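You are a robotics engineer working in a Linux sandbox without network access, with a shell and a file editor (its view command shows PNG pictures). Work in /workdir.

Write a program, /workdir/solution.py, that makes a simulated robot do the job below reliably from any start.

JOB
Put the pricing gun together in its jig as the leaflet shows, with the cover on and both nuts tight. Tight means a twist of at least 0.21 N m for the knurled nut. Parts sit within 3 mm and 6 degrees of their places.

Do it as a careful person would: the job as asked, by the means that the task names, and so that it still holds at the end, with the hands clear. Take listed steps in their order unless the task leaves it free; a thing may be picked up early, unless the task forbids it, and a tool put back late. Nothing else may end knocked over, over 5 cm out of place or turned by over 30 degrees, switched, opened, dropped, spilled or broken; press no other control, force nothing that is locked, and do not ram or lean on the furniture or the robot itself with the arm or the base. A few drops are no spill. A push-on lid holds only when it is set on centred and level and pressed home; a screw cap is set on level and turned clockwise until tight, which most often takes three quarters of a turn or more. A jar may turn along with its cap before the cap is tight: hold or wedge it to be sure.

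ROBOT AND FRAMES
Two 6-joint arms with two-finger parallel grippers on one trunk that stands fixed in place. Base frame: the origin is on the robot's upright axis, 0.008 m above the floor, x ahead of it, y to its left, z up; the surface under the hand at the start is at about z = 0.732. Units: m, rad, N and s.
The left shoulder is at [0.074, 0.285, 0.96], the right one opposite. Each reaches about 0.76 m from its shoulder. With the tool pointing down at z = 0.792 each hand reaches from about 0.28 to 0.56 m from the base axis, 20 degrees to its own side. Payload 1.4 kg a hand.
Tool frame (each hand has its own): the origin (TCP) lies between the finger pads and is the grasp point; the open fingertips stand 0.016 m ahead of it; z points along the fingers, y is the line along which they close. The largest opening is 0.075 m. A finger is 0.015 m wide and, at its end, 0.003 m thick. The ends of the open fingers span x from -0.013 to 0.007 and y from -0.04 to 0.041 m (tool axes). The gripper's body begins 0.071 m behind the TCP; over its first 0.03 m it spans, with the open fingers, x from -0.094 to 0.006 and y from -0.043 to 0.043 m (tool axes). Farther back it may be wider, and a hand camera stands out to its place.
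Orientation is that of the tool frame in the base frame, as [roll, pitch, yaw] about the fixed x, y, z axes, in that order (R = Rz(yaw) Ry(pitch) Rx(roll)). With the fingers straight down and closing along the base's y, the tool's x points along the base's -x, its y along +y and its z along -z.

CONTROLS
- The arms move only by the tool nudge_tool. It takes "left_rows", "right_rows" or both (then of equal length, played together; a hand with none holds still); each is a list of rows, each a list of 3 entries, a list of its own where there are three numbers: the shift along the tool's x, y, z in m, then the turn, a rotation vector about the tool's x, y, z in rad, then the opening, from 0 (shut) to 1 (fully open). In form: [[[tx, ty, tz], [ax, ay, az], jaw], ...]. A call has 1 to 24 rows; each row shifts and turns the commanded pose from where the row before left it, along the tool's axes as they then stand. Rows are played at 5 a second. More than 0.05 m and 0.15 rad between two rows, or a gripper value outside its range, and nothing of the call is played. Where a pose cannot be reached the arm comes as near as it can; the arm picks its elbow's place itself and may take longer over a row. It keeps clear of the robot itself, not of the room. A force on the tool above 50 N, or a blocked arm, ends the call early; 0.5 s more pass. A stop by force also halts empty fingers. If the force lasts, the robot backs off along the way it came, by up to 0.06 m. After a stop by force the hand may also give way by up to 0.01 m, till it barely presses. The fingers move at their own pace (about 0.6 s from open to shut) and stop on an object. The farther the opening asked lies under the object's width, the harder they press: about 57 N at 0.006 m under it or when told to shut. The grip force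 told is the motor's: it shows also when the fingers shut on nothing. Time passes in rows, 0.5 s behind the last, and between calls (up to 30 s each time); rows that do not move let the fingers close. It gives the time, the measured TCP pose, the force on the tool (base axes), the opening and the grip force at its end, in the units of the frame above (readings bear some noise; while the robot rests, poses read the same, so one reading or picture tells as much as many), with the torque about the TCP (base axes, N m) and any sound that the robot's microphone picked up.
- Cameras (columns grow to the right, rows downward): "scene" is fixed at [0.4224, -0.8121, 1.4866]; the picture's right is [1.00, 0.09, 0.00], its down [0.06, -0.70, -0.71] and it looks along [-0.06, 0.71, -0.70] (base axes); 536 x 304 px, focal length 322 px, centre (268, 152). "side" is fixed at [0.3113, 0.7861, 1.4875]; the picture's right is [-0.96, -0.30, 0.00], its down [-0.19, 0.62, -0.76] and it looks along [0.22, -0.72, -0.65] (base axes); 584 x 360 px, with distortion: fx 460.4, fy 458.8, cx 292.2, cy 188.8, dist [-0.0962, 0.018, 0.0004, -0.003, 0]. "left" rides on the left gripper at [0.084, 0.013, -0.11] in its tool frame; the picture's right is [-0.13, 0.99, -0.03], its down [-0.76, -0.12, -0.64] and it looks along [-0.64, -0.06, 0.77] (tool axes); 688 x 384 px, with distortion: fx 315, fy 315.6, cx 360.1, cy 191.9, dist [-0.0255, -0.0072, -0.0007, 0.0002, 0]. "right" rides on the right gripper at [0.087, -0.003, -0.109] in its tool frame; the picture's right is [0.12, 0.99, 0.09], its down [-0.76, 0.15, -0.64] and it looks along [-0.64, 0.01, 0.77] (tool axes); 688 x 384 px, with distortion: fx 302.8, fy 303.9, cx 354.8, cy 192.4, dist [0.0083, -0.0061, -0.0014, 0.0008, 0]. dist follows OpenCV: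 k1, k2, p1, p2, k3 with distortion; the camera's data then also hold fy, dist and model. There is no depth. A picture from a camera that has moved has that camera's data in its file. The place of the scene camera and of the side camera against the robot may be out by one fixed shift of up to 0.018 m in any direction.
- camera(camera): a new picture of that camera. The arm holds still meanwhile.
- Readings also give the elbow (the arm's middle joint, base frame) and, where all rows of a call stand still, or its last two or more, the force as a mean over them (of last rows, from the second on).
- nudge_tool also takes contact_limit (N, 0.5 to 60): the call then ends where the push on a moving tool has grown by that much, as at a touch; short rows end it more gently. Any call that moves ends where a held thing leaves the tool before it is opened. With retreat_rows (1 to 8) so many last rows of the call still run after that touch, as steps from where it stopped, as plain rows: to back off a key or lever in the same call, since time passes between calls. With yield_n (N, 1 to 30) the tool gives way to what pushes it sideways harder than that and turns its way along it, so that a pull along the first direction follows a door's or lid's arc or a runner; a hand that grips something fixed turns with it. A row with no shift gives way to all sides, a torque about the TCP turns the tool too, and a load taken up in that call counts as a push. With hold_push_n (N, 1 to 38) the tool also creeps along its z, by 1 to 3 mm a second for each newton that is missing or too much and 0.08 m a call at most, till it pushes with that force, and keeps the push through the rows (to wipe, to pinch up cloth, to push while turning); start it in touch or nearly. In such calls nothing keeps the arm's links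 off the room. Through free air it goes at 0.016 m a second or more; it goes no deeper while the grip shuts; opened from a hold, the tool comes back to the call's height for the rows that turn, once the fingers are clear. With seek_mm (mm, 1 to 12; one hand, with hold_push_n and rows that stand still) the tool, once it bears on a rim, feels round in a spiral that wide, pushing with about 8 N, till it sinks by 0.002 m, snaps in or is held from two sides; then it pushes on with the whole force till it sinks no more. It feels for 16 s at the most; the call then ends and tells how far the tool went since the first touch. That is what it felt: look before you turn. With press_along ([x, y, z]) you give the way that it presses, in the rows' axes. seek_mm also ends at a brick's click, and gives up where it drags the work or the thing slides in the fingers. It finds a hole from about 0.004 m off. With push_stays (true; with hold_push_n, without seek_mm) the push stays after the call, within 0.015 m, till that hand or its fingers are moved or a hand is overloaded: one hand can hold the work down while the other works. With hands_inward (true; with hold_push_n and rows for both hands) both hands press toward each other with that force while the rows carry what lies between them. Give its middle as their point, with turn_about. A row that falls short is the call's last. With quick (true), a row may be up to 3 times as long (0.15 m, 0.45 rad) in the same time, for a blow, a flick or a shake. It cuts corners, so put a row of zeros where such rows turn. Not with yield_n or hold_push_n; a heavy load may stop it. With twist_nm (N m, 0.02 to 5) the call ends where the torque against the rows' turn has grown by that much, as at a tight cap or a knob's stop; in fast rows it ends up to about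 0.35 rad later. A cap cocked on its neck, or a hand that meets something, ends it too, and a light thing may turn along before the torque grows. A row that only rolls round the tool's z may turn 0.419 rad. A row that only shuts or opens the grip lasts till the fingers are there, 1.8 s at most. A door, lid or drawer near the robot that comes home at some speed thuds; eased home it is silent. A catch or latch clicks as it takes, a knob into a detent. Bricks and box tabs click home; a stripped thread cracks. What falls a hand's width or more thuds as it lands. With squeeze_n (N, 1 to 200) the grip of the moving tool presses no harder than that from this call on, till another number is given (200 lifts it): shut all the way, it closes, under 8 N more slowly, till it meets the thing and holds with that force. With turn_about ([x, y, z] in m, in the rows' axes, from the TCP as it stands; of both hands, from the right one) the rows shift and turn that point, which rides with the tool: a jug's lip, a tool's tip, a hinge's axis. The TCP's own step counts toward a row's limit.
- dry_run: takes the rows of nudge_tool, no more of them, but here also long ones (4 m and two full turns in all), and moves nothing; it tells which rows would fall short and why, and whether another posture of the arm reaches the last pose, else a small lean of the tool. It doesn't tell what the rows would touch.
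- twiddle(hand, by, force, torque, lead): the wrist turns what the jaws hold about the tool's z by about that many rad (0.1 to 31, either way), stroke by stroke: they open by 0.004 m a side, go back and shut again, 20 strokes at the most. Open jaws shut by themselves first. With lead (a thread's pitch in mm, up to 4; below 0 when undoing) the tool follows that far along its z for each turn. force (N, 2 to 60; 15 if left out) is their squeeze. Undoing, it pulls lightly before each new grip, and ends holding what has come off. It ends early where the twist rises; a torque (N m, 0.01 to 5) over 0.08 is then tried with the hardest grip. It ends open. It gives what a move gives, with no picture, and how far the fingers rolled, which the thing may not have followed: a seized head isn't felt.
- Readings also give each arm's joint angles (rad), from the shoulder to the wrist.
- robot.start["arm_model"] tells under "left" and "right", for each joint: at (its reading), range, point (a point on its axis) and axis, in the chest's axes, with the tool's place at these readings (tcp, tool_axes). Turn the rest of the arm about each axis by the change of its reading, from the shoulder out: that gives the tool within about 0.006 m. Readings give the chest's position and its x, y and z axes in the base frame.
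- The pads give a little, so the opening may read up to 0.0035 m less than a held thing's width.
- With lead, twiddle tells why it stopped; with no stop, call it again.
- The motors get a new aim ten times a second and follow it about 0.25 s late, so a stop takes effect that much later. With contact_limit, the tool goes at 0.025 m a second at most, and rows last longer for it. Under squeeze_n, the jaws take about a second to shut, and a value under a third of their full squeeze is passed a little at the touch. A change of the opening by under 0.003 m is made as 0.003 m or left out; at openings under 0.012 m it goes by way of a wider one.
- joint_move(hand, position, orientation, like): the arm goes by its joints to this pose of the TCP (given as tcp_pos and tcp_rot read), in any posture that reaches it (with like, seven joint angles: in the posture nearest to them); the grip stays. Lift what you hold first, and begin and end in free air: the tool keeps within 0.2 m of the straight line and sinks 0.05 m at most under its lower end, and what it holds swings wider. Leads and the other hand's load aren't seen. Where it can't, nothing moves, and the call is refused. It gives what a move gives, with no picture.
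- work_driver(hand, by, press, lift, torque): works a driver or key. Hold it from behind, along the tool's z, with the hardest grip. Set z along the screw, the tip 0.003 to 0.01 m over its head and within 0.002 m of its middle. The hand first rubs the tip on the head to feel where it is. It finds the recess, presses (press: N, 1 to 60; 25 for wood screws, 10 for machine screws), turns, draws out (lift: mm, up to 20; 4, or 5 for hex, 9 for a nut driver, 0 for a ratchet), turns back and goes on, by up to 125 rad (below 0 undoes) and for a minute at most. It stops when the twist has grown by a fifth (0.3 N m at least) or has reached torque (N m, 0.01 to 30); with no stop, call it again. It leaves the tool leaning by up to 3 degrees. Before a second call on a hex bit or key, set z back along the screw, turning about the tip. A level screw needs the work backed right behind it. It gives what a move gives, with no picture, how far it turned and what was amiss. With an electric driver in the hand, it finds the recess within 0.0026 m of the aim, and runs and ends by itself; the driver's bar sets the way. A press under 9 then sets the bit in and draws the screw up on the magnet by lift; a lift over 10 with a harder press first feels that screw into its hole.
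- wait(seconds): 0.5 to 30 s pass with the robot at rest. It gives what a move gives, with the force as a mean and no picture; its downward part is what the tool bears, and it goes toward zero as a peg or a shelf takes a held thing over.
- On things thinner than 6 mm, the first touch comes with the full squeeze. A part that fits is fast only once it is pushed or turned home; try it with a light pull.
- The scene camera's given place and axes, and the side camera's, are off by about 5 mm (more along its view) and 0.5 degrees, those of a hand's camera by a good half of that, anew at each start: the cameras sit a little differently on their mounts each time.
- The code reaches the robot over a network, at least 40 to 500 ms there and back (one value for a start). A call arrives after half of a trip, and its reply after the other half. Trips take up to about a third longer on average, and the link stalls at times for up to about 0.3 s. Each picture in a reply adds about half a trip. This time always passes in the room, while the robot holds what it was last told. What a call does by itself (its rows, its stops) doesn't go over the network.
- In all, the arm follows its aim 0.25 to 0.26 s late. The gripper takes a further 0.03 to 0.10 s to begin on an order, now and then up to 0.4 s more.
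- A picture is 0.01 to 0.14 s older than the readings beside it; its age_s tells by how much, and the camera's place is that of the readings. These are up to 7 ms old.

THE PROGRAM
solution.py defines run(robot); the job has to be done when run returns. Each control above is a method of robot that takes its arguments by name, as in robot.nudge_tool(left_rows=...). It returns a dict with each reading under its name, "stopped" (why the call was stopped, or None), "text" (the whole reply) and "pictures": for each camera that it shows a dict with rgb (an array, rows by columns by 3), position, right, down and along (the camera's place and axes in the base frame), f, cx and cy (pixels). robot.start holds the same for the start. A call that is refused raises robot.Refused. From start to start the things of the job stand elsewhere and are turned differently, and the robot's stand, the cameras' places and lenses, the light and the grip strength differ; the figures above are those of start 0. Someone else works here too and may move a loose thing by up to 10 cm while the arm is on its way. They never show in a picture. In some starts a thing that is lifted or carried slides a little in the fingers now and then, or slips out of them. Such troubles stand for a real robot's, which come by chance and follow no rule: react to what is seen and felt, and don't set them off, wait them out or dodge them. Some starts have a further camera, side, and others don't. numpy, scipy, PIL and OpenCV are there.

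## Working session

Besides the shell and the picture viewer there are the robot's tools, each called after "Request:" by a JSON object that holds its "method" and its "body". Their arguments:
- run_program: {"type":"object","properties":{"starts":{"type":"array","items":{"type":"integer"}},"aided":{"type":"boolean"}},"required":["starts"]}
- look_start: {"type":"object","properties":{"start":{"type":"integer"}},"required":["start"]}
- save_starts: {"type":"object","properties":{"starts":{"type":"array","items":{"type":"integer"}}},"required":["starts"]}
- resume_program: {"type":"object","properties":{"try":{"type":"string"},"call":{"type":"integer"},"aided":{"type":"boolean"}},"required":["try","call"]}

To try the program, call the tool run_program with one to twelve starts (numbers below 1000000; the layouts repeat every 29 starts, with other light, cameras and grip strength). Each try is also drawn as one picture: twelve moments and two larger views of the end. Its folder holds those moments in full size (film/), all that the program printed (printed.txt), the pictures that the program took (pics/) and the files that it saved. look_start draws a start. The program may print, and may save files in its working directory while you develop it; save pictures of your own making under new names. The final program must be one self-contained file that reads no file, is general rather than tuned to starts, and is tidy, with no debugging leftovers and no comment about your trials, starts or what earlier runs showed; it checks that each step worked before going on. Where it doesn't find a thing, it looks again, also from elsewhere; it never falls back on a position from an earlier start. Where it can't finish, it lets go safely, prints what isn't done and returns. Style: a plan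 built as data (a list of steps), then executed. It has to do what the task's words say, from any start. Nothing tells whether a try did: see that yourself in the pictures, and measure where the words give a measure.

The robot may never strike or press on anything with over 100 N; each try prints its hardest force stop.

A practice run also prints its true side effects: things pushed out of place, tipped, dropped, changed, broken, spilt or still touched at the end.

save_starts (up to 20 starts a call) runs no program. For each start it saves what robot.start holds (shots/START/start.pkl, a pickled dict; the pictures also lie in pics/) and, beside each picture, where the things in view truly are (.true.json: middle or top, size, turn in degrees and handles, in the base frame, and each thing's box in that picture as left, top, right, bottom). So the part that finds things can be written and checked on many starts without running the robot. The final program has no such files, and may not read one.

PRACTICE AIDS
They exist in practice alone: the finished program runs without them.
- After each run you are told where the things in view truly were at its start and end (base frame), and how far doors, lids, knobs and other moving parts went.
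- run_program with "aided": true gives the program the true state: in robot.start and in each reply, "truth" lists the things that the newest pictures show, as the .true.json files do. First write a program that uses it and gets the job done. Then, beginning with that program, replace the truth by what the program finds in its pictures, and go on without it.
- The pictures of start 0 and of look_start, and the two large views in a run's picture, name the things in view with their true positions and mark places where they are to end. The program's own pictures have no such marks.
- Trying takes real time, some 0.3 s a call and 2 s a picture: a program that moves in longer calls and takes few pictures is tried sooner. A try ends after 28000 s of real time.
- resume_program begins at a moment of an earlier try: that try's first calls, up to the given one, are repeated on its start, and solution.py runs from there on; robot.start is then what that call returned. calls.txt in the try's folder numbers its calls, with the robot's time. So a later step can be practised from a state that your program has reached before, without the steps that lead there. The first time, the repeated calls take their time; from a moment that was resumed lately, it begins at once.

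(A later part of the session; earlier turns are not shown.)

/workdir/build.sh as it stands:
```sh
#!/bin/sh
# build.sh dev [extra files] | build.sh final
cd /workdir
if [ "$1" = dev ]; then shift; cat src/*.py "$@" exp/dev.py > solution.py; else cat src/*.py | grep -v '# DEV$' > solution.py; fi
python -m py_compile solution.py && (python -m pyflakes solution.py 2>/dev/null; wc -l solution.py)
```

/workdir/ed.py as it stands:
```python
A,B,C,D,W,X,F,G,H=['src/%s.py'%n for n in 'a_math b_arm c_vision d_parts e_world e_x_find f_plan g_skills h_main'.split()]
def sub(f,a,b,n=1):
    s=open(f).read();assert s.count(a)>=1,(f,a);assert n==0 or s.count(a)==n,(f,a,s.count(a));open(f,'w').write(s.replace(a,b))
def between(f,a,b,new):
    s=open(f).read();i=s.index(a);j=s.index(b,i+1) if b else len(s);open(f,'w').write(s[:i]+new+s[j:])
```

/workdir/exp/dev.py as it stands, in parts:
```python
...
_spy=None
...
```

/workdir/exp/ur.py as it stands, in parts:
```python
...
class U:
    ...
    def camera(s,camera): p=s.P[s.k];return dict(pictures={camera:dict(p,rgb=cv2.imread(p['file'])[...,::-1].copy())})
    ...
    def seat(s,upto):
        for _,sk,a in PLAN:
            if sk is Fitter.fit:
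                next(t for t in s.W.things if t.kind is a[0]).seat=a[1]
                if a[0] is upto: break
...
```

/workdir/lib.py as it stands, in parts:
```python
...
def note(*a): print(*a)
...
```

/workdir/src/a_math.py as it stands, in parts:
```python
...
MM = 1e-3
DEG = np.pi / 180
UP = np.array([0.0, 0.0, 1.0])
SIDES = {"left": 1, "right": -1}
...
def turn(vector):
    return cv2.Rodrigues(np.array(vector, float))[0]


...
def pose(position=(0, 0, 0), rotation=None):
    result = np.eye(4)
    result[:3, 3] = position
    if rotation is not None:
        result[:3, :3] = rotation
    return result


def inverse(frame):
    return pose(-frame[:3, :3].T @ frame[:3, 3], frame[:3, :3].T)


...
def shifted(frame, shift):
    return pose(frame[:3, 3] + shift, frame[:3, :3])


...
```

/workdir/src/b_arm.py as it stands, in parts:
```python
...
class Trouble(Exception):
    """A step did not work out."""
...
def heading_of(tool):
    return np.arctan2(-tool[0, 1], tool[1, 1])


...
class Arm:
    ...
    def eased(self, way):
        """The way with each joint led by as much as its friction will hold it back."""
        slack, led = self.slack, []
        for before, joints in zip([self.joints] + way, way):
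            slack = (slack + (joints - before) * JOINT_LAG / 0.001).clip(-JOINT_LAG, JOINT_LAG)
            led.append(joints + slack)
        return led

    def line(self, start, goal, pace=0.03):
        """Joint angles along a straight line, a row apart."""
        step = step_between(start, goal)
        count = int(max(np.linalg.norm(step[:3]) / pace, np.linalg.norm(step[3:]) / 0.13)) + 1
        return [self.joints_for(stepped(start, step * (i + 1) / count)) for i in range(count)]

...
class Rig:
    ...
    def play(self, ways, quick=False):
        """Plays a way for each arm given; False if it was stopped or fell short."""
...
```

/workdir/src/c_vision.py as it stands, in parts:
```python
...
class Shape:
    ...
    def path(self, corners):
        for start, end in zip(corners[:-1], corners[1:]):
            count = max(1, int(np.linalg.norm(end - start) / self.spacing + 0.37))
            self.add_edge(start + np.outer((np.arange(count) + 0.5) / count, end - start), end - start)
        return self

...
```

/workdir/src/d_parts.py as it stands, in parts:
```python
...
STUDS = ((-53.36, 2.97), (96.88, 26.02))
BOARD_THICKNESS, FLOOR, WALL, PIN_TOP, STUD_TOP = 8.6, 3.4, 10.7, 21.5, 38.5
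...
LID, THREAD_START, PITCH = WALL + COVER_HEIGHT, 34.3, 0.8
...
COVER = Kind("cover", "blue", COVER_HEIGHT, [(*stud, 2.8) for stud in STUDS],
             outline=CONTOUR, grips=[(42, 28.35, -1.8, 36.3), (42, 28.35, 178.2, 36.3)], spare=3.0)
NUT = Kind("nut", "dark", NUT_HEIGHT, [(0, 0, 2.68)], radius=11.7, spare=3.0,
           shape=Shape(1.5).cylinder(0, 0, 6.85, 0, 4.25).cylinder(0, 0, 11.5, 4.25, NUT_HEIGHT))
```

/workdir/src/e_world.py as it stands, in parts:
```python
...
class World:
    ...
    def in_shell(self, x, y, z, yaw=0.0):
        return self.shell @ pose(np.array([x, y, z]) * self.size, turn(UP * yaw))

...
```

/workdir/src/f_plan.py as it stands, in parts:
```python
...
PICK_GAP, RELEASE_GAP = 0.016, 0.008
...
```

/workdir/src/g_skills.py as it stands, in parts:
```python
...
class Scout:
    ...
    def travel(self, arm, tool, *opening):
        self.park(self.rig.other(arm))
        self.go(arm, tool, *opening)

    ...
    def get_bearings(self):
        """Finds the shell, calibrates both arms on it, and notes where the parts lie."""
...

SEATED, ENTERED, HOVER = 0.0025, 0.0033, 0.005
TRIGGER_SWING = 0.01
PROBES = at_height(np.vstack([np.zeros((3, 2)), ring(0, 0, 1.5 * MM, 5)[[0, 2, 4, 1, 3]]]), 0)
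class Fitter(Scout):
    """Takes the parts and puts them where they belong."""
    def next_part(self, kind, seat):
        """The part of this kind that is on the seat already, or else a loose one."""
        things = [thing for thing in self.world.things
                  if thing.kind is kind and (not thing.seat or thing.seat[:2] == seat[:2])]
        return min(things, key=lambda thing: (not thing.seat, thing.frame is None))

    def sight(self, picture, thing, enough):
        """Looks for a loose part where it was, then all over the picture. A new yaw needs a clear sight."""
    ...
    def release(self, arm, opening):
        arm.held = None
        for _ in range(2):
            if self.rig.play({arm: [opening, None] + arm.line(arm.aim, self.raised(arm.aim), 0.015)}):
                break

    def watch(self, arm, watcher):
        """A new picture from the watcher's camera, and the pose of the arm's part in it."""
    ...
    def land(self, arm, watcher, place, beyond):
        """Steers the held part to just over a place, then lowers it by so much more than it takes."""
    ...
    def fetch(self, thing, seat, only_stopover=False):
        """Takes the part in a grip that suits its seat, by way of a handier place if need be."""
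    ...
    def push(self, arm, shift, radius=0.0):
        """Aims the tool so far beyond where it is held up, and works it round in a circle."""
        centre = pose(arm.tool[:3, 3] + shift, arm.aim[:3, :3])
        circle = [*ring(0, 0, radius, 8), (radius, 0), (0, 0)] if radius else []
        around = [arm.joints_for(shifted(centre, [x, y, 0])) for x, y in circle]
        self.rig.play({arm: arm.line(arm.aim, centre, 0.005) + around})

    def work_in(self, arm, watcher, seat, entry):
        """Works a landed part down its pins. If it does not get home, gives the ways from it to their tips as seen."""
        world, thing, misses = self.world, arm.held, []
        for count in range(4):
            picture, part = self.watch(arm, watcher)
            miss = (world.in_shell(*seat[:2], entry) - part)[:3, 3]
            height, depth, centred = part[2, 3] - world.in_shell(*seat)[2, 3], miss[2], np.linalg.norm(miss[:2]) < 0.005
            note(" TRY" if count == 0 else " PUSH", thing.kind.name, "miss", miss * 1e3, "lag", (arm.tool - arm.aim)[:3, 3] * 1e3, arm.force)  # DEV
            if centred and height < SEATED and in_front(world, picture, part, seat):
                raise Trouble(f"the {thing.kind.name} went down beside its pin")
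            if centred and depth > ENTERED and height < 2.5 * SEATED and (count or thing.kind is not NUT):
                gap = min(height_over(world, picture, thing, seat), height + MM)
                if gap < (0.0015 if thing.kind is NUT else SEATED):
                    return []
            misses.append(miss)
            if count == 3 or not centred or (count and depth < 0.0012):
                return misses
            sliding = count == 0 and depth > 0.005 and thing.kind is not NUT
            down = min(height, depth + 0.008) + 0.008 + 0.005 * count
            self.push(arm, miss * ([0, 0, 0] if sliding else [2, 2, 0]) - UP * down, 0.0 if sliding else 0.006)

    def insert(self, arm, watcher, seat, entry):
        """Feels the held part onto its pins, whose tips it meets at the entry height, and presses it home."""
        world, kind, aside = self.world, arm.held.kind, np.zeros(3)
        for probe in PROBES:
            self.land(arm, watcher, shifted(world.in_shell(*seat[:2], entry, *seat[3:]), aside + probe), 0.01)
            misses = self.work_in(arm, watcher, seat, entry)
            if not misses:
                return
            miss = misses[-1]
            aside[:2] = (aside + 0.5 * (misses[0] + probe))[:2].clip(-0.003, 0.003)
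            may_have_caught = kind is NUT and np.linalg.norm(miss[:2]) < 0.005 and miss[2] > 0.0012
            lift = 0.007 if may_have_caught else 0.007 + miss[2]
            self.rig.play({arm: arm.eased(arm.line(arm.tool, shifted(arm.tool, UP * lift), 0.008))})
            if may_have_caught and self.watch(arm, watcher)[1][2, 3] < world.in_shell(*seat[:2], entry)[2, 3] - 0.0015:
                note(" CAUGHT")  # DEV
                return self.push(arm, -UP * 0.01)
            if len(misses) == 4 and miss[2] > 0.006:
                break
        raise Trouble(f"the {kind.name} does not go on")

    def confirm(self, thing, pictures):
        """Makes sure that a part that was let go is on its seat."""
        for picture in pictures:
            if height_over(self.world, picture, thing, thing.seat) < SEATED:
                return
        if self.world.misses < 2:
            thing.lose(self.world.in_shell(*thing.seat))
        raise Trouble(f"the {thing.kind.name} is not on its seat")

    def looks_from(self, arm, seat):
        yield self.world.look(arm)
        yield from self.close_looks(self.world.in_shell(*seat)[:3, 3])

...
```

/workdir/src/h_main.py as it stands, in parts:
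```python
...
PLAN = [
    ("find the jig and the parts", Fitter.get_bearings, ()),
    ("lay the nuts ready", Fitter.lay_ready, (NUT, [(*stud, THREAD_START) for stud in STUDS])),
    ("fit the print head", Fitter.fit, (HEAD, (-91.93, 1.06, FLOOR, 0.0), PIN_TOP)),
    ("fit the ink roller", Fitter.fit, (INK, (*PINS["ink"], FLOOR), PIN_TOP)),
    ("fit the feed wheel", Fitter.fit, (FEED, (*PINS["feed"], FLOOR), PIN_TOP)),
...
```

```bash
cd /workdir && ls runs | tr '\n' ' ' | cut -c1-3000; echo; grep -h -E "TRY nut|PUSH nut|over nut" runs/027_*/dbg.txt | cut -c1-200 | head -70
```

```text
002_start1 004_start0 005_start0 006_start4 007_start0 008_start0 009_start0 010_start0 010_start4 011_start11 011_start12 011_start14 011_start16 011_start2 011_start21 011_start23 011_start26 011_start27 011_start6 012_start1 012_start10 012_start5 013_start1 013_start10 013_start5 013_start9 014_start1 014_start9 015_start32 015_start60 016_start33 016_start60 017_start36 017_start48 018_start61 018_start62 018_start63 018_start64 020_start65 020_start66 020_start67 020_start68 020_start69 020_start70 020_start71 020_start72 020_start73 020_start74 021_start74 022_start68 023_start75 023_start76 023_start77 023_start78 023_start79 023_start80 023_start81 023_start82 023_start83 023_start84 023_start85 023_start86 025_start69 025_start73 025_start80 025_start83 025_start85 025_start86 025_start87 025_start88 025_start89 025_start90 025_start91 025_start92 026_start1021 026_start1022 026_start1023 026_start1024 026_start1025 026_start1026 026_start1027 026_start1028 026_start1029 026_start1030 026_start1031 026_start1032 027_start1033 027_start1034 027_start1035 027_start1036 027_start1037 027_start1038 027_start1039 027_start1040 027_start1041 027_start1042 027_start1043 027_start88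 028_start1033 028_start1041 028_start1042 028_start1044 028_start1045 028_start1046 028_start1047 028_start1048 028_start1049 028_start1050 029_start1051 029_start1052 029_start1053 029_start1054 029_start1055 029_start1056 029_start1057 029_start1058 029_start1059 029_start1060 029_start1061 029_start1062 030_start1052 031_start1052 031_start1055 032_start1052 033_start1063 033_start1064 033_start1065 033_start1066 033_start1067 033_start1068 033_start1069 033_start1070 033_start1071 033_start1072 033_start1073 033_start1074 

185  TRY nut miss [-1.26 -0.89  5.52] lag [1.13 2.2  8.91] [-0.2  1.1  2.7]
187  PUSH nut miss [-0.8  -0.61  5.23] lag [2.82 3.08 6.86] [4.6 3.1 1.7]
187   over nut 0.67 46.9 [ 0.03  0.12 -0.64 -0.22 -0.28 -0.  ] True
189   over nut 0.84 102.0 [-0.14  0.21 -0.72 -0.49 -0.54 -0.  ] True
247   over nut 0.74 92.0 [ 0.01  0.07 -0.13 -0.15  0.33  0.  ] True
261  TRY nut miss [-2.62 -1.52  7.53] lag [2.49 2.48 6.28] [10.1  4.2  2.9]
263  PUSH nut miss [-2.87 -1.71  7.73] lag [4.49 3.36 4.92] [7.5 3.7 1.4]
263   over nut 0.66 40.97 [-0.19  0.21 -1.11 -0.62 -0.24  0.  ] True
265   over nut 0.88 100.0 [-0.23  0.11 -1.   -0.27 -0.29 -0.01] True
315   over nut 0.96 111.0 [-0.25  0.18  0.25 -0.55 -0.45  0.  ] True
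247  TRY nut miss [-0.75  0.38  6.62] lag [ 1.55 -0.22  6.91] [ 1.5 -0.8  3.1]
249  PUSH nut miss [-0.5   0.18  6.44] lag [ 1.88 -0.66  5.74] [10.6 -3.5  1.8]
249   over nut 0.6 40.04 [ 0.04  0.07 -1.94 -0.29  0.04  0.  ] True
251   over nut 0.78 89.3 [ 0.26  0.18 -2.17 -0.66  0.28 -0.  ] True
285   over nut 0.79 85.76 [-0.4  -0.79 -0.56  0.43 -0.1   0.  ] True
299  TRY nut miss [-1.82 -1.98  7.77] lag [ 1.87 -0.83  7.44] [0.3 1.4 1.5]
301  PUSH nut miss [-1.87 -1.78  7.75] lag [4.23 1.7  4.61] [5.6 3.5 3.3]
301   over nut 0.59 42.2 [-0.34 -0.09 -1.99 -0.39 -0.5  -0.  ] True
303   over nut 0.86 101.0 [-0.59 -0.09 -1.94 -0.45 -0.63  0.  ] True
357   over nut 0.82 100.0 [-0.63 -0.51 -0.05 -0.21 -0.83 -0.  ] True
222  TRY nut miss [-0.6   1.65  6.86] lag [ 1.16 -1.61  6.62] [ 6.4 -3.1  1.4]
224  PUSH nut miss [-0.06  1.63  6.56] lag [ 1.65 -3.62  5.66] [ 4.7 -3.2  1.2]
224   over nut 0.59 38.0 [ 0.49 -0.18 -1.77 -0.44  0.5   0.  ] True
226   over nut 0.76 86.73 [ 0.94 -0.41 -2.12  0.12  0.34  0.  ] True
263   over nut 0.89 102.0 [-0.26 -0.11 -1.33 -0.15 -0.32  0.  ] True
280  TRY nut miss [-2.03  2.63  1.01] lag [ 2.01 -0.25 11.37] [-8.6 -5.   3.4]
282  PUSH nut miss [-3.9  -4.75  0.95] lag [ 5.67  1.82 11.49] [4.9 1.4 3.1]
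286  TRY nut miss [-0.4  -4.25  3.16] lag [-0.41  2.06 11.05] [4.3 2.3 4.3]
288  PUSH nut miss [-1.66 -1.26  4.73] lag [2.12 4.   7.91] [12.1  6.   2.1]
288   over nut 0.79 55.39 [-0.11  0.01  0.72 -0.05  0.12  0.  ] True
290   over nut 0.86 101.0 [-0.06  0.14 -2.2  -0.53 -0.31 -0.  ] True
345   over nut 0.79 95.0 [-0.27 -0.28 -0.58 -0.37 -0.64  0.  ] True
302  TRY nut miss [-0.95  0.59  7.29] lag [2.71 1.24 6.51] [-0.8 -0.9  1.7]
304  PUSH nut miss [-1.03  0.55  7.44] lag [ 2.28 -0.2   4.94] [-4.4  1.8  3.6]
304   over nut 0.71 43.84 [-0.13 -0.04 -2.26  0.36 -0.2   0.  ] True
306   over nut 0.8 83.72 [ 0.07  0.14 -2.73 -0.38  0.01 -0.  ] True
348   over nut 0.8 84.0 [ 0.08 -0.69 -1.19  0.22  0.33  0.01] True
362  TRY nut miss [-1.8  -2.57  6.61] lag [2.34 1.55 7.62] [1.6 1.7 4. ]
365  PUSH nut miss [-1.94 -2.58  6.59] lag [4.04 3.96 5.39] [-0.1  0.3  1.1]
365   over nut 0.72 50.33 [-0.27 -0.06 -0.31 -0.01 -0.12 -0.  ] True
368   over nut 0.9 104.0 [-0.51  0.05 -0.09 -0.55 -0.88 -0.  ] True
416   over nut 0.85 94.28 [-0.14 -0.23 -1.34 -0.01  0.49  0.01] True
259  TRY nut miss [1.7  0.37 3.94] lag [-1.47 -0.77  9.82] [-8.8  2.1  2.4]
261  PUSH nut miss [-1.28  0.54  7.81] lag [ 0.13 -1.24  5.33] [10.2 -3.   2.5]
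261   over nut 0.69 42.5 [-0.05  0.02 -2.43 -0.33  0.15  0.  ] True
263   over nut 0.77 81.0 [ 0.06 -0.03 -2.68 -0.01  0.04  0.  ] True
301   over nut 0.73 80.0 [-0.06  0.16 -1.55 -0.37 -0.22  0.  ] True
314  TRY nut miss [-2.54  1.42  6.28] lag [ 3.44 -2.11  7.5 ] [-8.5  4.1  1.1]
316  PUSH nut miss [-2.76  1.57  6.37] lag [ 5.42 -3.34  5.87] [ 5.4 -4.1  2.5]
316   over nut 0.66 46.09 [-0.12  0.21 -0.45 -0.8   0.32 -0.  ] True
318   over nut 0.78 92.49 [ 0.27  0.26 -0.64 -0.35  0.36  0.  ] True
375   over nut 0.73 89.0 [ 0.35  0.19  0.21 -0.29  0.19  0.  ] True
216  TRY nut miss [-0.96 -2.03  6.93] lag [0.88 3.28 6.65] [4.4 5.5 1.3]
218  PUSH nut miss [-1.01 -2.14  7.  ] lag [1.55 4.24 5.02] [4.4 4.  1.6]
218   over nut 0.55 39.9 [-0.5  -0.29 -1.52 -0.07 -0.52 -0.  ] True
220   over nut 0.78 91.0 [-0.6  -0.11 -1.62 -0.58 -0.81  0.01] True
256   over nut 0.79 83.0 [-0.69 -0.37 -0.28 -0.25 -0.7   0.  ] True
270  TRY nut miss [-1.38 -1.93  4.56] lag [1.54 2.3  9.42] [1.  0.9 1.2]
272  PUSH nut miss [-0.95 -3.53  8.66] lag [2.98 4.6  4.28] [ 7.3  3.8 -0.2]
272   over nut 0.62 40.0 [-0.47 -0.25 -1.46 -0.12 -1.14  0.  ] True
274   over nut 0.78 83.0 [-0.47 -0.07 -1.27 -0.25 -1.14 -0.  ] True
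316   over nut 0.65 68.69 [-0.7  -0.17  0.27 -0.13 -0.55  0.  ] True
196  TRY nut miss [0.79 1.42 3.46] lag [-0.8  -0.54  9.4 ] [4.3 3.9 5.3]
198  PUSH nut miss [-4.66 -0.79  2.87] lag [3.28 0.94 9.29] [5.  2.9 3.5]
200  PUSH nut miss [-4.6  -0.98  2.96] lag [ 8.54  2.31 14.27] [3.8 2.4 5.6]
202  PUSH nut miss [-5.74 -0.67  2.59] lag [ 8.71  2.44 19.32] [1.7 0.6 6.6]
209  TRY nut miss [-1.18 -1.72  7.71] lag [ 2.2  -0.08  6.42] [-7.2 -5.4  2.1]
211  PUSH nut miss [-1.19 -1.86  7.74] lag [2.09 3.44 5.17] [9.4 8.1 1.9]
211   over nut 0.73 46.56 [-0.17  0.57 -1.81 -0.26 -0.58 -0.  ] True
213   over nut 0.72 76.43 [-0.14  0.78 -1.83 -0.26 -0.23  0.  ] True
```

```bash
cd /workdir && cp -r src src_v7 && cat > /tmp/e.py <<'EOF'
import sys; sys.path.insert(0,'/workdir')
from ed import *
between(G,"    def insert(self","    def confirm(self",'''    def is_caught(self, arm):
        """Tugs the held nut lightly across the line of sight and tells if a stud holds it back."""
        start, places = arm.tool, []
        for side in (1, -1):
            goal = shifted(start, start[:3, 1] * side * TUG + UP * MM)
            self.rig.play({arm: arm.eased(arm.line(arm.tool, goal, 0.005))})
            picture, part = self.watch(arm, arm)
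            places.append((part - self.world.shell)[:3, 3] @ start[:3, 1])
            note(" TUG", places[-1] * 1e3, (arm.tool - start)[:3, 3] @ start[:3, 1] * 1e3, arm.force, picture.anchored)  # DEV
        self.rig.play({arm: arm.line(arm.aim, shifted(start, -UP * 0.006), 0.005)})
        note(" PLAY", (places[0] - places[1]) * 1e3)  # DEV
        return places[0] - places[1] < TUG

    def insert(self, arm, watcher, seat, entry):
        """Feels the held part onto its pins, whose tips it meets at the entry height, and presses it home."""
        world, kind, aside = self.world, arm.held.kind, np.zeros(3)
        for probe in PROBES:
            self.land(arm, watcher, shifted(world.in_shell(*seat[:2], entry, *seat[3:]), aside + probe), 0.01)
            misses = self.work_in(arm, watcher, seat, entry)
            if self.is_caught(arm) if kind is NUT else not misses:
                return
            if not misses:
                break
            aside[:2] = (aside + 0.5 * (misses[0] + probe))[:2].clip(-0.003, 0.003)
            lifted = shifted(arm.tool, UP * (0.007 + misses[-1][2]))
            self.rig.play({arm: arm.eased(arm.line(arm.tool, lifted, 0.008))})
            if len(misses) == 4 and misses[-1][2] > 0.006:
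                break
        raise Trouble(f"the {kind.name} does not go on")

''')
sub(G,"SEATED, ENTERED, HOVER = 0.0025, 0.0033, 0.005","SEATED, ENTERED, HOVER, TUG = 0.0025, 0.0033, 0.005, 0.005")
EOF
python /tmp/e.py; cat runs/033_start1065/printed.txt | head -40; grep -n "" runs/033_start1065/calls.txt | sed -n '1,5p'; cat exp/ua.py; ls runs/028_start1044 | head -30
```

```text
find the jig and the parts
lay the nuts ready
fit the print head
fit the ink roller
fit the feed wheel
  the fingers did not close on the feed wheel
fit the label roll
fit the guide roller
fit the trigger
put the cover on
screw on the nut at the head
  the nut is not on its seat
  the nut is nowhere to be seen
  the nut is nowhere to be seen
  the nut is nowhere to be seen
  the nut is nowhere to be seen
  the nut takes a twist of 0.43 N m
  the nut is not down on the cover
  the nut takes a twist of 0.43 N m
screw on the nut at the handle
  there is no way to take the nut
  the nut is nowhere to be seen
  the nut is nowhere to be seen
  the nut is nowhere to be seen
  the nut is nowhere to be seen
  the nut is nowhere to be seen
  the nut is nowhere to be seen
  there is no way to take the nut
  the nut is nowhere to be seen
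  the nut is nowhere to be seen
Not done: screw on the nut at the handle; set the trigger straight
1:1 2.2 s nudge_tool
2:2 2.3 s camera
3:3 2.5 s camera
4:4 4.6 s nudge_tool
5:5 4.8 s camera
"""unaided runs: pictures by call number"""
import sys,glob,json;sys.path.insert(0,'/workdir')
from tl import *
def calls(run):
    C=[l.split() for l in open(f'runs/{run}/calls.txt')];F=[f for f in sorted(glob.glob(f'runs/{run}/pics/*.png'),key=lambda f:int(f.split('/')[-1].split('_')[0])) if '/000_' not in f]
    K=[c for c in C if c[3]=='camera'];assert len(K)==len(F),(len(K),len(F))
    return {int(c[0]):dict(json.load(open(f[:-3]+'json')),file=f,t=float(c[1]),hand=f.split('_')[-1][:-4]) for c,f in zip(K,F)}
def ufilm(run,a,b,cols=4,scale=.5,path='v/a.png'):
    P=calls(run);sheet([lab(cv2.imread(p['file']),k) for k,p in P.items() if a<=k<=b],cols,path,scale)
def uzoom(run,a,b,cols=5,c=(345,185),w=130,h=130,k=2.2,path='v/a.png',gamma=.6):
    P=calls(run);sheet([lab(crop((255*(cv2.imread(p['file'])/255)**gamma).astype(np.uint8),*c,w,h,k),i) for i,p in P.items() if a<=i<=b],cols,path)
if __name__=='__main__':
    for k,p in calls(sys.argv[1]).items():
        if int(sys.argv[2])<=k<=int(sys.argv[3]): print(k,p['t'],p['hand'][0],np.round(np.array(p['position'])*1e3).astype(int),round(p['along'][2],2),end=' | ')
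calls.txt
dbg.txt
film
film.png
log.pkl
pics
printed.txt
solution.py
state0.pkl
state101.pkl
state118.pkl
state136.pkl
state156.pkl
state179.pkl
state267.pkl
state269.pkl
state31.pkl
state342.pkl
state344.pkl
state65.pkl
state83.pkl
```

```bash
cd /workdir && grep -l "restore(" exp/*.py *.sh; ls exp | tr '\n' ' '; cat exp/st.py; grep -n "STEP\|strokes\|plan nut" runs/028_start1044/dbg.txt runs/028_start1045/dbg.txt | cut -c1-150
```

```text
exp/dev.py
ba.py ba_fing.py ba_nut.py ba_parts.py ba_shell.py ba_shell2.py base.py bd.py body.py clut.py col.py cv.py det.py dev.py ev.py fin.py fric.py fs.py g_old.py hd.py hd2.py jl.py jl2.py jl3.py kfit.py kin.py kin0.py moves.py nutviews.pkl nutviews.py nv.py nv2.py nv3.pkl nv3.py orth.py ortho.py p1.py p2.py phys_base.py pl.py r55.py r65.py r70.py r83.py rel.py rp.py s1.py s2.py s3.py s4.py s5.py sg.py sh.py st.py stiff.py stiff2.py strip.py sv.py t1.py t2.py t3.py t4.py t5.py t6.py tq.pkl tq.py tq2.py track.py trig.py u1.py u2.py ua.py ur.py """helpers: world state at a checkpoint of a run, then pictures"""
import sys,glob,re; sys.path.insert(0,'/workdir')
import lib
from lib import *
from exp.ev import shot
lib.note=lambda *a:None
_s=open('/workdir/exp/dev.py').read();_ns=lib.__dict__;exec('import pickle as _pk\n'+_s[_s.index('def restore'):_s.index('def note')],_ns)
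def state(run,k):
    r=Replay(run);ks=sorted(int(re.findall(r'state(\d+)',f)[0]) for f in glob.glob(f'runs/{run}/state*.pkl'));k0=max(x for x in ks if x<=k)
    f=_ns['restore'](r,open(f'runs/{run}/state{k0}.pkl','rb').read())
    for a in f.rig.arms: a.bracket=Arm(a.hand,r.start).bracket
    return r,f,f.world,k0
def cams(r,a,b): return [k for k in range(a,min(b+1,len(r.L))) if r.L[k][0]=='camera']
runs/028_start1044/dbg.txt:1:0 STEP find the jig and the parts 0.0
runs/028_start1044/dbg.txt:11:31 STEP lay the nuts ready 45.3
runs/028_start1044/dbg.txt:12:31 plan nut right 14.94 5.89 False
runs/028_start1044/dbg.txt:13:31 plan nut right 4.91 0.08 False
runs/028_start1044/dbg.txt:14:31 STEP fit the print head 45.3
runs/028_start1044/dbg.txt:42:65 STEP fit the ink roller 119.4
runs/028_start1044/dbg.txt:64:83 STEP fit the feed wheel 143.6
runs/028_start1044/dbg.txt:81:101 STEP fit the label roll 168.0
runs/028_start1044/dbg.txt:98:118 STEP fit the guide roller 192.6
runs/028_start1044/dbg.txt:117:136 STEP fit the trigger 218.9
runs/028_start1044/dbg.txt:135:156 STEP put the cover on 251.3
runs/028_start1044/dbg.txt:156:179 STEP screw on the nut at the head 284.6
runs/028_start1044/dbg.txt:157:179 plan nut right 14.94 5.7 False
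runs/028_start1044/dbg.txt:190:209 strokes right 150.0 10.0
runs/028_start1044/dbg.txt:271:267 STEP check the trigger 457.4
runs/028_start1044/dbg.txt:273:269 STEP screw on the nut at the handle 460.2
runs/028_start1044/dbg.txt:274:269 plan nut right 4.91 0.08 False
runs/028_start1044/dbg.txt:291:286 strokes right 170.0 5.0
runs/028_start1044/dbg.txt:372:342 STEP check the trigger again 605.6
runs/028_start1044/dbg.txt:374:344 STEP take the hands clear 608.9
runs/028_start1045/dbg.txt:1:0 STEP find the jig and the parts 0.0
runs/028_start1045/dbg.txt:11:27 STEP lay the nuts ready 36.2
runs/028_start1045/dbg.txt:12:27 plan nut right 15.1 3.63 False
runs/028_start1045/dbg.txt:13:27 plan nut right 4.94 0.08 False
runs/028_start1045/dbg.txt:14:27 STEP fit the print head 36.2
runs/028_start1045/dbg.txt:31:47 STEP fit the ink roller 77.9
runs/028_start1045/dbg.txt:50:66 STEP fit the feed wheel 105.3
runs/028_start1045/dbg.txt:69:86 STEP fit the label roll 128.7
runs/028_start1045/dbg.txt:88:107 STEP fit the guide roller 149.6
runs/028_start1045/dbg.txt:109:124 STEP fit the trigger 170.0
runs/028_start1045/dbg.txt:126:143 STEP put the cover on 199.7
runs/028_start1045/dbg.txt:142:161 STEP screw on the nut at the head 226.5
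runs/028_start1045/dbg.txt:143:161 plan nut right 15.1 3.59 False
runs/028_start1045/dbg.txt:163:180 strokes left 210.0 10.0
runs/028_start1045/dbg.txt:224:223 STEP check the trigger 348.7
runs/028_start1045/dbg.txt:226:226 STEP screw on the nut at the handle 357.5
runs/028_start1045/dbg.txt:227:226 plan nut right 4.94 0.08 False
runs/028_start1045/dbg.txt:244:243 strokes right 160.0 5.0
runs/028_start1045/dbg.txt:301:286 STEP check the trigger again 474.2
runs/028_start1045/dbg.txt:303:288 STEP take the hands clear 476.6
```

```bash
cd /workdir && cat exp/r65.py exp/r70.py exp/ur.py; export OMP_NUM_THREADS=1; python exp/ua.py 033_start1065 150 215
```

```text
from ur import *
u=U('033_start1065');u.bearings();W,f=u.W,u.f;u.seat(TRIGGER)
for k in (172,190): u.look(k,.025)
u.seat(COVER);u.look(210);u.loud();print(W.size*1e3,W.shell[:3,3],[a.errors/np.r_[[DEG]*6,[MM]*3] for a in f.rig.arms])
arm=f.rig.arms[0];seat=(*STUDS[0],THREAD_START);nut=min([t for t in W.things if t.kind is NUT],key=lambda t:t.frame[0,3])
f.rig.arms[1].joints=f.rig.arms[1].joints_for(overview(f.rig.arms[1],*PARKED))
for n in (213,215): p=u.look(n,.040);f.sight(p,nut,.27)
to=p.to_arm;p=u.look(222,.0228)
arm.held=nut;arm.hold=inverse(arm.tool)@to@nut.frame;print('kin hold',arm.hold[:3,3]*1e3,p.anchored);arm.hold[1,3]=0
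tool=p.frame@inverse(arm.mount);st=tool@arm.hold;st[2,3]=nut.frame[2,3];arm.hold=inverse(tool)@st;print('standing',arm.hold[:3,3]*1e3)
arm.hold=inverse(tool)@held_pose(W,p);print('hold',arm.hold[:3,3]*1e3, 'nominal',inverse(grip_poses(NUT,W.size)[0,0,0])[:3,3]*1e3)
ims=[]
for n in (222,224,226,228,230,232):
    p=u.look(n,.0228);part=held_pose(W,p);print('   miss',(W.in_shell(*seat[:2],STUD_TOP)-part)[:3,3]*1e3,'to_arm',(p.to_arm@part-part)[:3,3]*1e3,p.fit.support,p.anchored,'tool',arm.tool[:3,3]*1e3)
    fr=locate(p,NUT.shape,inverse(p.frame)@part,spread(.005,.005,.005,.02,.02,.02),W.size);print('   free',(arm.mount@fr.seen)[:3,3]*1e3,fr.support)
    if n>226: height_over(W,p,nut,seat)
    im=(255*(p.rgb[...,::-1]/255)**.7).astype(np.uint8)
    ims.append(lab(draw(p,[(NUT.shape,inverse(p.frame)@part),(CLOSED_GUN,inverse(p.frame)@W.shell)],W.size,4.5,(325,125,90,90),im),n))
sheet(ims,3,'v/a.png')
from ur import *
u=U('033_start1070');u.bearings();W,f=u.W,u.f;u.seat(TRIGGER)
for k in (221,241): u.look(k,.025)
arm,wa=f.rig.arms[1],f.rig.arms[0];seat=(0,0,WALL,0);th=W.things[0]
wa.joints=wa.joints_for(overview(wa,*PARKED));u.loud();print(W.size*1e3)
for n in (244,246): p=u.look(n,.052);f.sight(p,th,.1)
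to=p.to_arm;p=u.look(249,.035)
arm.held=th;arm.hold=inverse(arm.tool)@to@th.frame
arm.hold=arm.mount@inverse(p.frame)@held_pose(W,p)
u.k=251;f.watch(arm,arm);ims=[];wa.opening=.025
for n in (253,255,257,259,261,263,265,267):
    u.k=n
    # the holding arm's readings are not on file: put it where the cover is about to be
    z={253:60,255:18,257:14,259:18}.get(n,1)
    if n==253: continue
    arm.joints=arm.joints_for(W.in_shell(0,0,WALL+z)@inverse(arm.hold))
    try: p,part=f.watch(arm,wa)
    except Exception as e: print('fallback',repr(e));continue
    print('   miss',(W.in_shell(0,0,24)-part)[:3,3]*1e3,step_between(W.in_shell(*seat),part)/np.repeat([MM,DEG],3),p.fit.support,p.fit.count,p.anchored)
    if n>260:
        print(height_over(W,p,th,seat))
        ims.append(lab(draw(p,[(COVER.shape,inverse(p.frame)@part),(JIG,inverse(p.frame)@W.shell)],W.size,2.2,(10,20,310,260)),n))
sheet(ims,2,'v/a.png')
"""rebuilds a world from the pictures of an unaided run (needs shots/START/start.pkl)"""
import sys;sys.path.insert(0,'/workdir')
import lib
from lib import *
from exp.ua import calls
class U:
    def __init__(s,run):
        s.P=calls(run);s.start=start(int(run.split('start')[1]));s.k=0;lib.note=lambda *a:None
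        s.f=Fitter(s);s.W=s.f.world
    def camera(s,camera): p=s.P[s.k];return dict(pictures={camera:dict(p,rgb=cv2.imread(p['file'])[...,::-1].copy())})
    def look(s,k,opening=.002,anchor=True):
        s.k=k;arm=s.f.rig.arms[s.P[k]['hand']=='right'];arm.opening=opening;return s.W.look(arm) if anchor else s.W.shoot(arm)
    def ks(s,a,b): return [k for k in s.P if a<=k<=b and not(k+1 in s.P and s.P[k+1]['hand']==s.P[k]['hand'])]
    def bearings(s):
        ks=s.ks(0,60);P=[s.look(k,anchor=False) for k in ks[:8]];s.f.find_shell(P)
        for p in P: s.W.anchor(p)
        for k in ks[8:14]: s.look(k)
        s.f.take_stock(P)
    def seat(s,upto):
        for _,sk,a in PLAN:
            if sk is Fitter.fit:
                next(t for t in s.W.things if t.kind is a[0]).seat=a[1]
                if a[0] is upto: break
    def loud(s):
        def n(*a):
            with np.printoptions(precision=2): print(s.k,*[round(float(x),2) if isinstance(x,(float,np.floating)) else x for x in a])
        lib.note=n
151 228.6 r [276 -90 839] -0.33 | 156 238.9 l [294  84 942] -0.68 | 158 240.7 l [295  86 901] -0.69 | 162 244.3 l [294  88 879] -0.68 | 164 247.2 l [392 219 942] -0.68 | 166 248.9 l [391 218 907] -0.7 | 168 250.8 l [393 219 892] -0.7 | 170 252.4 l [394 219 884] -0.7 | 172 255.6 l [393 218 940] -0.72 | 174 260.2 l [390 357 947] -0.76 | 176 261.7 l [386 351 911] -0.75 | 179 264.5 l [387 350 887] -0.76 | 181 267.9 l [431  52 952] -0.77 | 183 269.7 l [429  55 915] -0.78 | 185 271.6 l [430  56 900] -0.78 | 187 273.2 l [430  56 894] -0.78 | 189 276.1 l [428  55 948] -0.78 | 190 276.3 l [429  56 948] -0.78 | 193 283.4 l [304 301 941] -0.69 | 195 285.1 l [307 297 899] -0.69 | 198 288.2 l [306 297 873] -0.69 | 200 291.9 l [479 173 938] -0.68 | 202 294.8 r [ 356 -103  981] -0.76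 | 204 296.8 r [ 356 -103  981] -0.76 | 206 297.9 r [ 356 -103  981] -0.76 | 208 299.9 r [ 356 -103  981] -0.76 | 210 302.2 r [ 356 -103  981] -0.76 | 213 310.9 l [ 279 -218  964] -0.86 | 215 312.7 l [ 269 -231  915] -0.87 | 
```

```bash
cd /workdir && cat > exp/v1.py <<'EOF'


def nut_truth(stud, world):
    T = [e[2]['truth'] for e in _spy.log if e[0] == 'camera'][-1]
    fr = lambda t: pose([*t['centre'][:2], t['foot_top_z'][0]], turn(UP * t['yaw'] * DEG))
    sh = next((t for t in T if t['name'] == 'pricing gun shell'), None)
    if sh is None:
        return None
    offs = [(inverse(fr(sh)) @ fr(t))[:3, 3] - np.r_[stud, STUD_TOP] * world.size for t in T if 'nut' in t['name']]
    return min(offs, key=np.linalg.norm) * 1e3


def run(robot):
    z = [[[0, 0, 0], [0, 0, 0], 1]] * 5
    o = robot.nudge_tool(left_rows=z, right_rows=z)
    robot.start = dict(o, pictures={h: robot.camera(camera=h)['pictures'][h] for h in SIDES})
    self = Fitter(robot)
    world = self.world
    for _, sk, a in PLAN:
        if sk is Fitter.fit:
            next(t for t in world.things if t.kind is a[0]).seat = a[1]
    self.get_bearings()
    for stud in STUDS:
        seat = (*stud, THREAD_START)
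        thing = self.next_part(NUT, seat)
        transfer = self.fetch(thing, seat)
        arm = transfer.arm
        self.travel(arm, transfer.put)
        ahead, across = turn(UP * heading_of(transfer.put))[:, :2].T
        for off in (-ahead * 0.004, across * 0.004, ahead * 0.004, -ahead * 0.0025, None):
            if off is None:
                self.insert(arm, arm, seat, STUD_TOP)
                note('RESULT insert', nut_truth(stud, world))
                break
            self.land(arm, arm, shifted(world.in_shell(*stud, STUD_TOP), off), 0.01)
            self.watch(arm, arm)
            before = nut_truth(stud, world)
            caught = self.is_caught(arm)
            self.watch(arm, arm)
            after = nut_truth(stud, world)
            note('RESULT', off * 1e3, before, caught, after)
            if after is not None and after[2] < -3 and np.hypot(*after[:2]) < 1.5:
                break
            self.rig.play({arm: arm.eased(arm.line(arm.tool, shifted(arm.tool, UP * 0.012), 0.008))})
        thing.seat = seat
        self.release(arm, transfer.width + PICK_GAP)
        self.confirm(thing, self.looks_from(arm, seat))
EOF
./build.sh dev exp/v1.py
```

```text
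2082 solution.py
```

Request:
{"method": "resume_program", "body": {"try": "033_start1065", "call": 210, "aided": true}}

```text
start 1065: the program ran to its end; ended at 456 s after 140 calls; force stops 0; side effects: the hand isn't clear of pg nut1; picture: runs/035_start1065/film.png
truly, at the start (base frame, m): price label roll middle [0.494, -0.229, 0.765], turned -161.0 degrees; guide roller middle [0.589, -0.072, 0.76], turned -65.0 degrees; feed wheel middle [0.484, -0.147, 0.769], turned 163.0 degrees; ink roller middle [0.565, -0.038, 0.76], turned 32.0 degrees; print head middle [0.503, 0.374, 0.769], turned 107.0 degrees; trigger lever middle [0.392, 0.384, 0.769], turned -100.0 degrees; pricing gun cover middle [0.275, 0.25, 0.767], turned -92.0 degrees; knurled nut middle [0.494, -0.082, 0.765], turned -83.0 degrees; knurled nut middle [0.314, -0.184, 0.765], turned 11.0 degrees; pricing gun parts board middle [0.389, 0.12, 0.758], turned -89.0 degrees; pricing gun shell middle [0.45, 0.12, 0.777], turned -89.0 degrees
truly, at the end (base frame, m): price label roll middle [0.483, 0.139, 0.773], turned -88.0 degrees; guide roller middle [0.482, 0.187, 0.773], turned -29.0 degrees; feed wheel middle [0.411, 0.183, 0.773], turned -77.0 degrees; ink roller middle [0.406, 0.223, 0.773], turned 61.0 degrees; print head middle [0.449, 0.211, 0.773], turned -89.0 degrees; trigger lever middle [0.427, 0.088, 0.773], turned -90.0 degrees; pricing gun cover middle [0.449, 0.12, 0.779], turned -88.0 degrees; knurled nut middle [0.451, 0.173, 0.799], turned -24.0 degrees; knurled nut middle [0.478, 0.025, 0.799], turned -34.0 degrees; pricing gun shell middle [0.45, 0.12, 0.777], turned -88.0 degrees; pricing gun parts board middle [0.389, 0.12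, 0.758], turned -89.0 degrees; yellow t-shirt middle [0.71, -0.214, 0.787], its own corners (two of the hem, then the upper outer ends) [[0.626, -0.206, 0.751], [0.716, -0.186, 0.751], [0.729, -0.315, 0.751], [0.65, -0.141, 0.751]], the middle of its top edge [0.799, -0.281, 0.757], 17% lying open
```

```bash
cd /workdir && grep -E "TUG|PLAY|RESULT|TRY|PUSH|plan|over nut|TROUBLE|!!" runs/035_start1065/dbg.txt | cut -c1-170
```

```text
31 plan nut right 9.9 0.19 True
48 plan nut left 5.0 0.05 False
65  TUG 54.09 4.6 [-1.6  0.3 -0.9] True
67  TUG 46.26 -5.1 [ 1.6 -0.6 -0.1] True
68  PLAY 7.83
69 RESULT [-3.83  1.16 -0.  ] [-2.84 -6.98 -0.41] False [  2.1  -10.07  -2.41]
77  TUG 60.28 4.67 [ 4.7 -1.5 -0.7] True
79  TUG 53.18 -4.31 [-0.9  1.  -1. ] True
80  PLAY 7.1
81 RESULT [1.16 3.83 0.  ] [-4.74 -0.95 -0.41] False [-1.74 -1.   -0.41]
89  TUG 54.83 4.39 [-3.7 -0.7  0. ] True
91  TUG 47.67 -4.58 [ 5.1 -1.1 -1.1] True
92  PLAY 7.16
93 RESULT [ 3.83 -1.16  0.  ] [ 0.31  1.96 -0.41] False [ 4.31  1.89 -0.41]
101  TUG 57.03 4.68 [ 0.1  0.1 -0.5] True
103  TUG 50.25 -3.43 [-7.1  3.3  0.6] True
104  PLAY 6.79
105 RESULT [-2.39  0.72 -0.  ] [-1.79 -4.   -0.41] False [ 0.24 -2.04  0.59]
109  TRY nut miss [-1.48  0.58  5.78] lag [ 2.96 -1.55  6.03] [-3.6 -0.1  1.5]
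111  PUSH nut miss [-1.18  0.54  5.68] lag [ 3.94 -1.72  6.46] [ 3.2 -2.4  2. ]
111   over nut 0.8 44.0 [ 0.16  0.01 -0.3   0.06  0.07 -0.  ] True
113  TUG 51.53 1.81 [-2.1 -1.7 -2. ] True
115  TUG 51.52 -1.58 [-0.6  1.3 -2. ] True
116  PLAY 0.02
116 RESULT insert [ 0.26 -1.04 -3.41]
118   over nut 0.81 84.0 [ 0.23  0.2  -0.42 -0.37  0.15  0.  ] True
118 plan nut right 14.98 2.9 False
134  TUG -85.6 4.69 [6.1 4.4 0.3] True
136  TUG -91.57 -3.52 [-11.   -8.1  -0.3] True
137  PLAY 5.97
138 RESULT [-2.92 -2.74 -0.  ] [-0.92 -4.31 -0.44] False [-0.75 -1.3  -3.41]
140   over nut 0.83 86.75 [ 0.31  0.31 -0.71  0.13 -0.38  0.01] True
```

```bash
cd /workdir && cat > /tmp/e.py <<'EOF'
import sys; sys.path.insert(0,'/workdir')
from ed import *
between(G,"    def is_caught(self","    def confirm(self",'''    def has_caught(self, arm):
        """Tugs the held nut lightly across the line of sight. If a stud holds it back, it is pressed down again."""
        start, before = arm.tool, self.watch(arm, arm)[1] - self.world.shell
        self.rig.play({arm: arm.eased(arm.line(start, shifted(start, start[:3, 1] * TUG + UP * MM), 0.005))})
        picture, part = self.watch(arm, arm)
        note(" TUG", (part - self.world.shell - before)[:3, 3] @ start[:3, 1] * 1e3, (arm.tool - start)[:3, 3] @ start[:3, 1] * 1e3, picture.anchored)  # DEV
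        if picture.anchored and (part - self.world.shell - before)[:3, 3] @ start[:3, 1] > 0.4 * TUG:
            return False
        self.push(arm, (start - arm.tool)[:3, 3] - UP * 0.007)
        return True

    def insert(self, arm, watcher, seat, entry):
        """Feels the held part onto its pins, whose tips it meets at the entry height, and presses it home."""
        world, kind, aside = self.world, arm.held.kind, np.zeros(3)
        for probe in PROBES:
            self.land(arm, watcher, shifted(world.in_shell(*seat[:2], entry, *seat[3:]), aside + probe), 0.01)
            misses = self.work_in(arm, watcher, seat, entry)
            may_be_on = not misses or (np.linalg.norm(misses[-1][:2]) < 0.005 and misses[-1][2] > 0.0012)
            if (may_be_on and self.has_caught(arm)) if kind is NUT else not misses:
                return
            if not misses:
                break
            aside[:2] = (aside + 0.5 * (misses[0] + probe))[:2].clip(-0.003, 0.003)
            depth = misses[-1][2]
            self.rig.play({arm: arm.eased(arm.line(arm.tool, shifted(arm.tool, UP * (depth + 0.007)), 0.008))})
            if len(misses) == 4 and depth > 0.006:
                break
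        raise Trouble(f"the {kind.name} does not go on")

''')
sub(G,"SEATED, ENTERED, HOVER, TUG = 0.0025, 0.0033, 0.005, 0.005\n","SEATED, ENTERED, HOVER, TUG = 0.0025, 0.0033, 0.005, 0.007\nGAPS_WHEN_PRESSED = {NUT: 0.0015, COVER: 0.005}\n")
sub(G,"(count or thing.kind is not NUT):\n                gap","(count or thing.kind not in GAPS_WHEN_PRESSED):\n                gap")
sub(G,"if gap < (0.0015 if thing.kind is NUT else SEATED):","if gap < GAPS_WHEN_PRESSED.get(thing.kind, SEATED):")
EOF
python /tmp/e.py; cat src/f_plan.py; awk 'length>120' src/*.py | grep -v '# DEV$'
```

```text
# ---------------------------------------------------------------- choosing grasps

TILTS = np.arange(-10, 56, 5) * DEG
HEADINGS = np.arange(-180, 180, 10) * DEG
TRAVEL_HEIGHT = 0.085
PARKED = (0.27, 0.34, 0.1, 0.0)
PICK_GAP, RELEASE_GAP = 0.016, 0.008


def hand_points(width, gap):
    """Points all over the gripper and its camera, with the fingers on a part and opened by the gap."""
    cube = np.array([(x, y, z) for x in (-13, 13) for y in (-23, 23) for z in (-20, 5)]) * MM
    camera = apply(pose([0.083, 0, -0.109], turn([0, -0.7, 0])), cube)
    shares = np.linspace(0, 1, 7)[:, None, None]
    points = gripper_pieces(width)[:4]
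    for piece in gripper_pieces(width + gap) + [camera]:
        first, second = np.triu_indices(len(piece), 1)
        points.append((piece[first] + shares * (piece[second] - piece[first])).reshape(-1, 3))
    return np.unique(np.vstack(points).round(4), axis=0).astype(np.float32)


def grip_poses(kind, size):
    """The tool's poses in the part's frame, by grip, tilt and heading; a round part has every heading."""
    poses = []
    for x, y, heading, _ in kind.grips:
        axes = pointing(HEADINGS if kind.round else np.array([heading * DEG]), TILTS[:, None])
        tools = np.zeros(axes.shape[:2] + (4, 4)) + np.eye(4)
        tools[..., :3, :3] = axes
        tools[..., :2, 3] = np.array([x, y]) * size - (axes @ PAD)[..., :2]
        tools[..., 2, 3] = kind.spare * size - (axes[..., 2, :] @ gripper_pieces(0.0)[0].T).min(-1)
        poses.append(tools)
    return np.array(poses)


def strain(arm, tools, top):
    """A cost for each pose of the tool, the higher the nearer a joint comes to its end there or above it."""
    raised = tools.copy()
    raised[..., 2, 3] = top
    roll = arm.joints_for(tools)[..., 5]
    room = np.minimum(arm.leeway(tools), arm.leeway(raised, stretched=-0.2))
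    body = tools[..., :2, 3] - 0.04 * tools[..., :2, 0]
    apart = np.hypot((body[..., 0] - 0.35).clip(0), (body[..., 1] * SIDES[arm.hand] + PARKED[1]).clip(0))
    return np.where((room > 0) & (apart > 0.16), 8 * np.exp(-np.abs(room) / 0.07) + 0.3 * roll ** 2, np.inf)


class Access:
    """How well each arm can hold a part at one place, by grip and tilt, each at its best heading."""

    def __init__(self, world, relief, kind, frame, seating=False):
        self.frame, self.tools = frame, frame @ grip_poses(kind, world.size)
        costs = np.array([strain(arm, self.tools, world.shell[2, 3] + TRAVEL_HEIGHT) for arm in world.rig.arms])
        for index, (*_, width) in enumerate(kind.grips):
            reached = np.isfinite(costs[:, index]).any(0)
            tools = self.tools[index, reached].astype(np.float32)
            points = hand_points(width * world.size, RELEASE_GAP if seating else PICK_GAP)
            placed = points @ tools[:, :3, :3].transpose(0, 2, 1) + tools[:, None, :3, 3]
            costs[:, index, reached] += relief.crowding(placed, aloof=points[:, 2] < -0.005)
        easy_tilt = 0.6 if not seating else 0.18 if kind is NUT else 0.24
        self.each = costs + ((TILTS[:, None] - 0.05) / easy_tilt) ** 2
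        self.headings, self.costs = self.each.argmin(-1), self.each.min(-1)

    def tool(self, arm, grip, tilt):
        return self.tools[grip, tilt, self.headings[arm, grip, tilt]]


class Transfer:
    """The best way to take a part at one place and put it down at another; shunned adds to the costs."""

    def __init__(self, world, kind, source, target, shunned=()):
        costs = source.costs + target.costs
        for arm, grip, tilt in shunned:
            costs[arm, grip, max(tilt - 1, 0):tilt + 2] += 2.5
        self.choice = np.unravel_index(costs.argmin(), costs.shape)
        self.cost, self.arm = costs[self.choice], world.rig.arms[self.choice[0]]
        self.width = kind.grips[self.choice[1]][3] * world.size
        self.take, self.put = source.tool(*self.choice), target.tool(*self.choice)
        self.origin, self.stopover = source.frame, None


def free_places(world, relief, kind):
    """Poses on the board at which the part would lie clear of everything, the handiest first."""
    around = np.vstack([at_height(inset(kind.outline, -10), 1), kind.hull + UP, UP]) * world.size
    yaws = np.arange(0, 360, 360 if kind.round else 45 if kind is HEAD else 30) * DEG
    frames = [world.in_shell(x, y, 0, yaw) for x in range(-225, 226, 25) for y in range(-195, -20, 25) for yaw in yaws]
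    points = np.array([apply(frame, around) for frame in frames])
    clear = (relief.crowding(points) < 0.3) & (world.beyond_board(points).max(1) < 0.003)
    return sorted((frame for frame, ok in zip(frames, clear) if ok),
                  key=lambda frame: np.hypot(frame[0, 3] - 0.33, frame[1, 3]))[:16 if kind.round else 40]


def plan_transfer(world, thing, seat, detour=5.0):
    """Straight to the seat, or first to a free place if that is easier by more than the detour costs."""
    kind, relief = thing.kind, Relief(world, but=thing)
    source, target = Access(world, relief, kind, thing.frame), Access(world, relief, kind, seat, seating=True)
    best = Transfer(world, kind, source, target, thing.shunned)
    least = best.cost - detour + 30 * (lean_of(thing.frame) > 0.1)
    for frame in free_places(world, relief, kind) if least > source.costs.min() + target.costs.min() else ():
        between = Access(world, relief, kind, frame)
        first = Transfer(world, kind, source, between, thing.shunned)
        total = first.cost + Transfer(world, kind, between, target).cost
        if total < least:
            best, least, first.stopover = first, total, frame
    return best


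def spare_place(world, arm):
    """A tool pose and a place at which the arm can put down what it holds: a free one, or else where it lay."""
    kind, transfer, relief = arm.held.kind, arm.transfer, Relief(world, but=arm.held)
    places = (Access(world, relief, kind, frame) for frame in free_places(world, relief, kind))
    options = [(-place.costs[transfer.choice], place.tool(*transfer.choice), place.frame) for place in places]
    return best_of(options + [(-8, transfer.take, transfer.origin)])[1:]


def longest_stroke(world, nut, seat):
    """The arm, its first tool pose and the angle of the widest clockwise turn that the nut can be given in one go."""
    access, strokes = Access(world, Relief(world, but=nut), NUT, seat), []
    for index, tilt in np.ndindex(2, len(TILTS)):
        costs = access.each[index, 0, tilt]
        labels, count = ndimage.label(costs < max(5, access.each.min() + 3))
        for label in range(1, count + 1):
            run = np.flatnonzero(labels == label)
            merit = min(len(run), 20) - 2 * costs[run].mean()
            strokes.append((merit, world.rig.arms[index], access.tools[0, tilt, run[-1]], np.ptp(HEADINGS[run])))
    if not strokes:
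        raise Trouble("the nut is out of reach")
    return best_of(strokes)[1:]
```

```bash
cd /workdir && ./build.sh dev
```

```text
2035 solution.py
```

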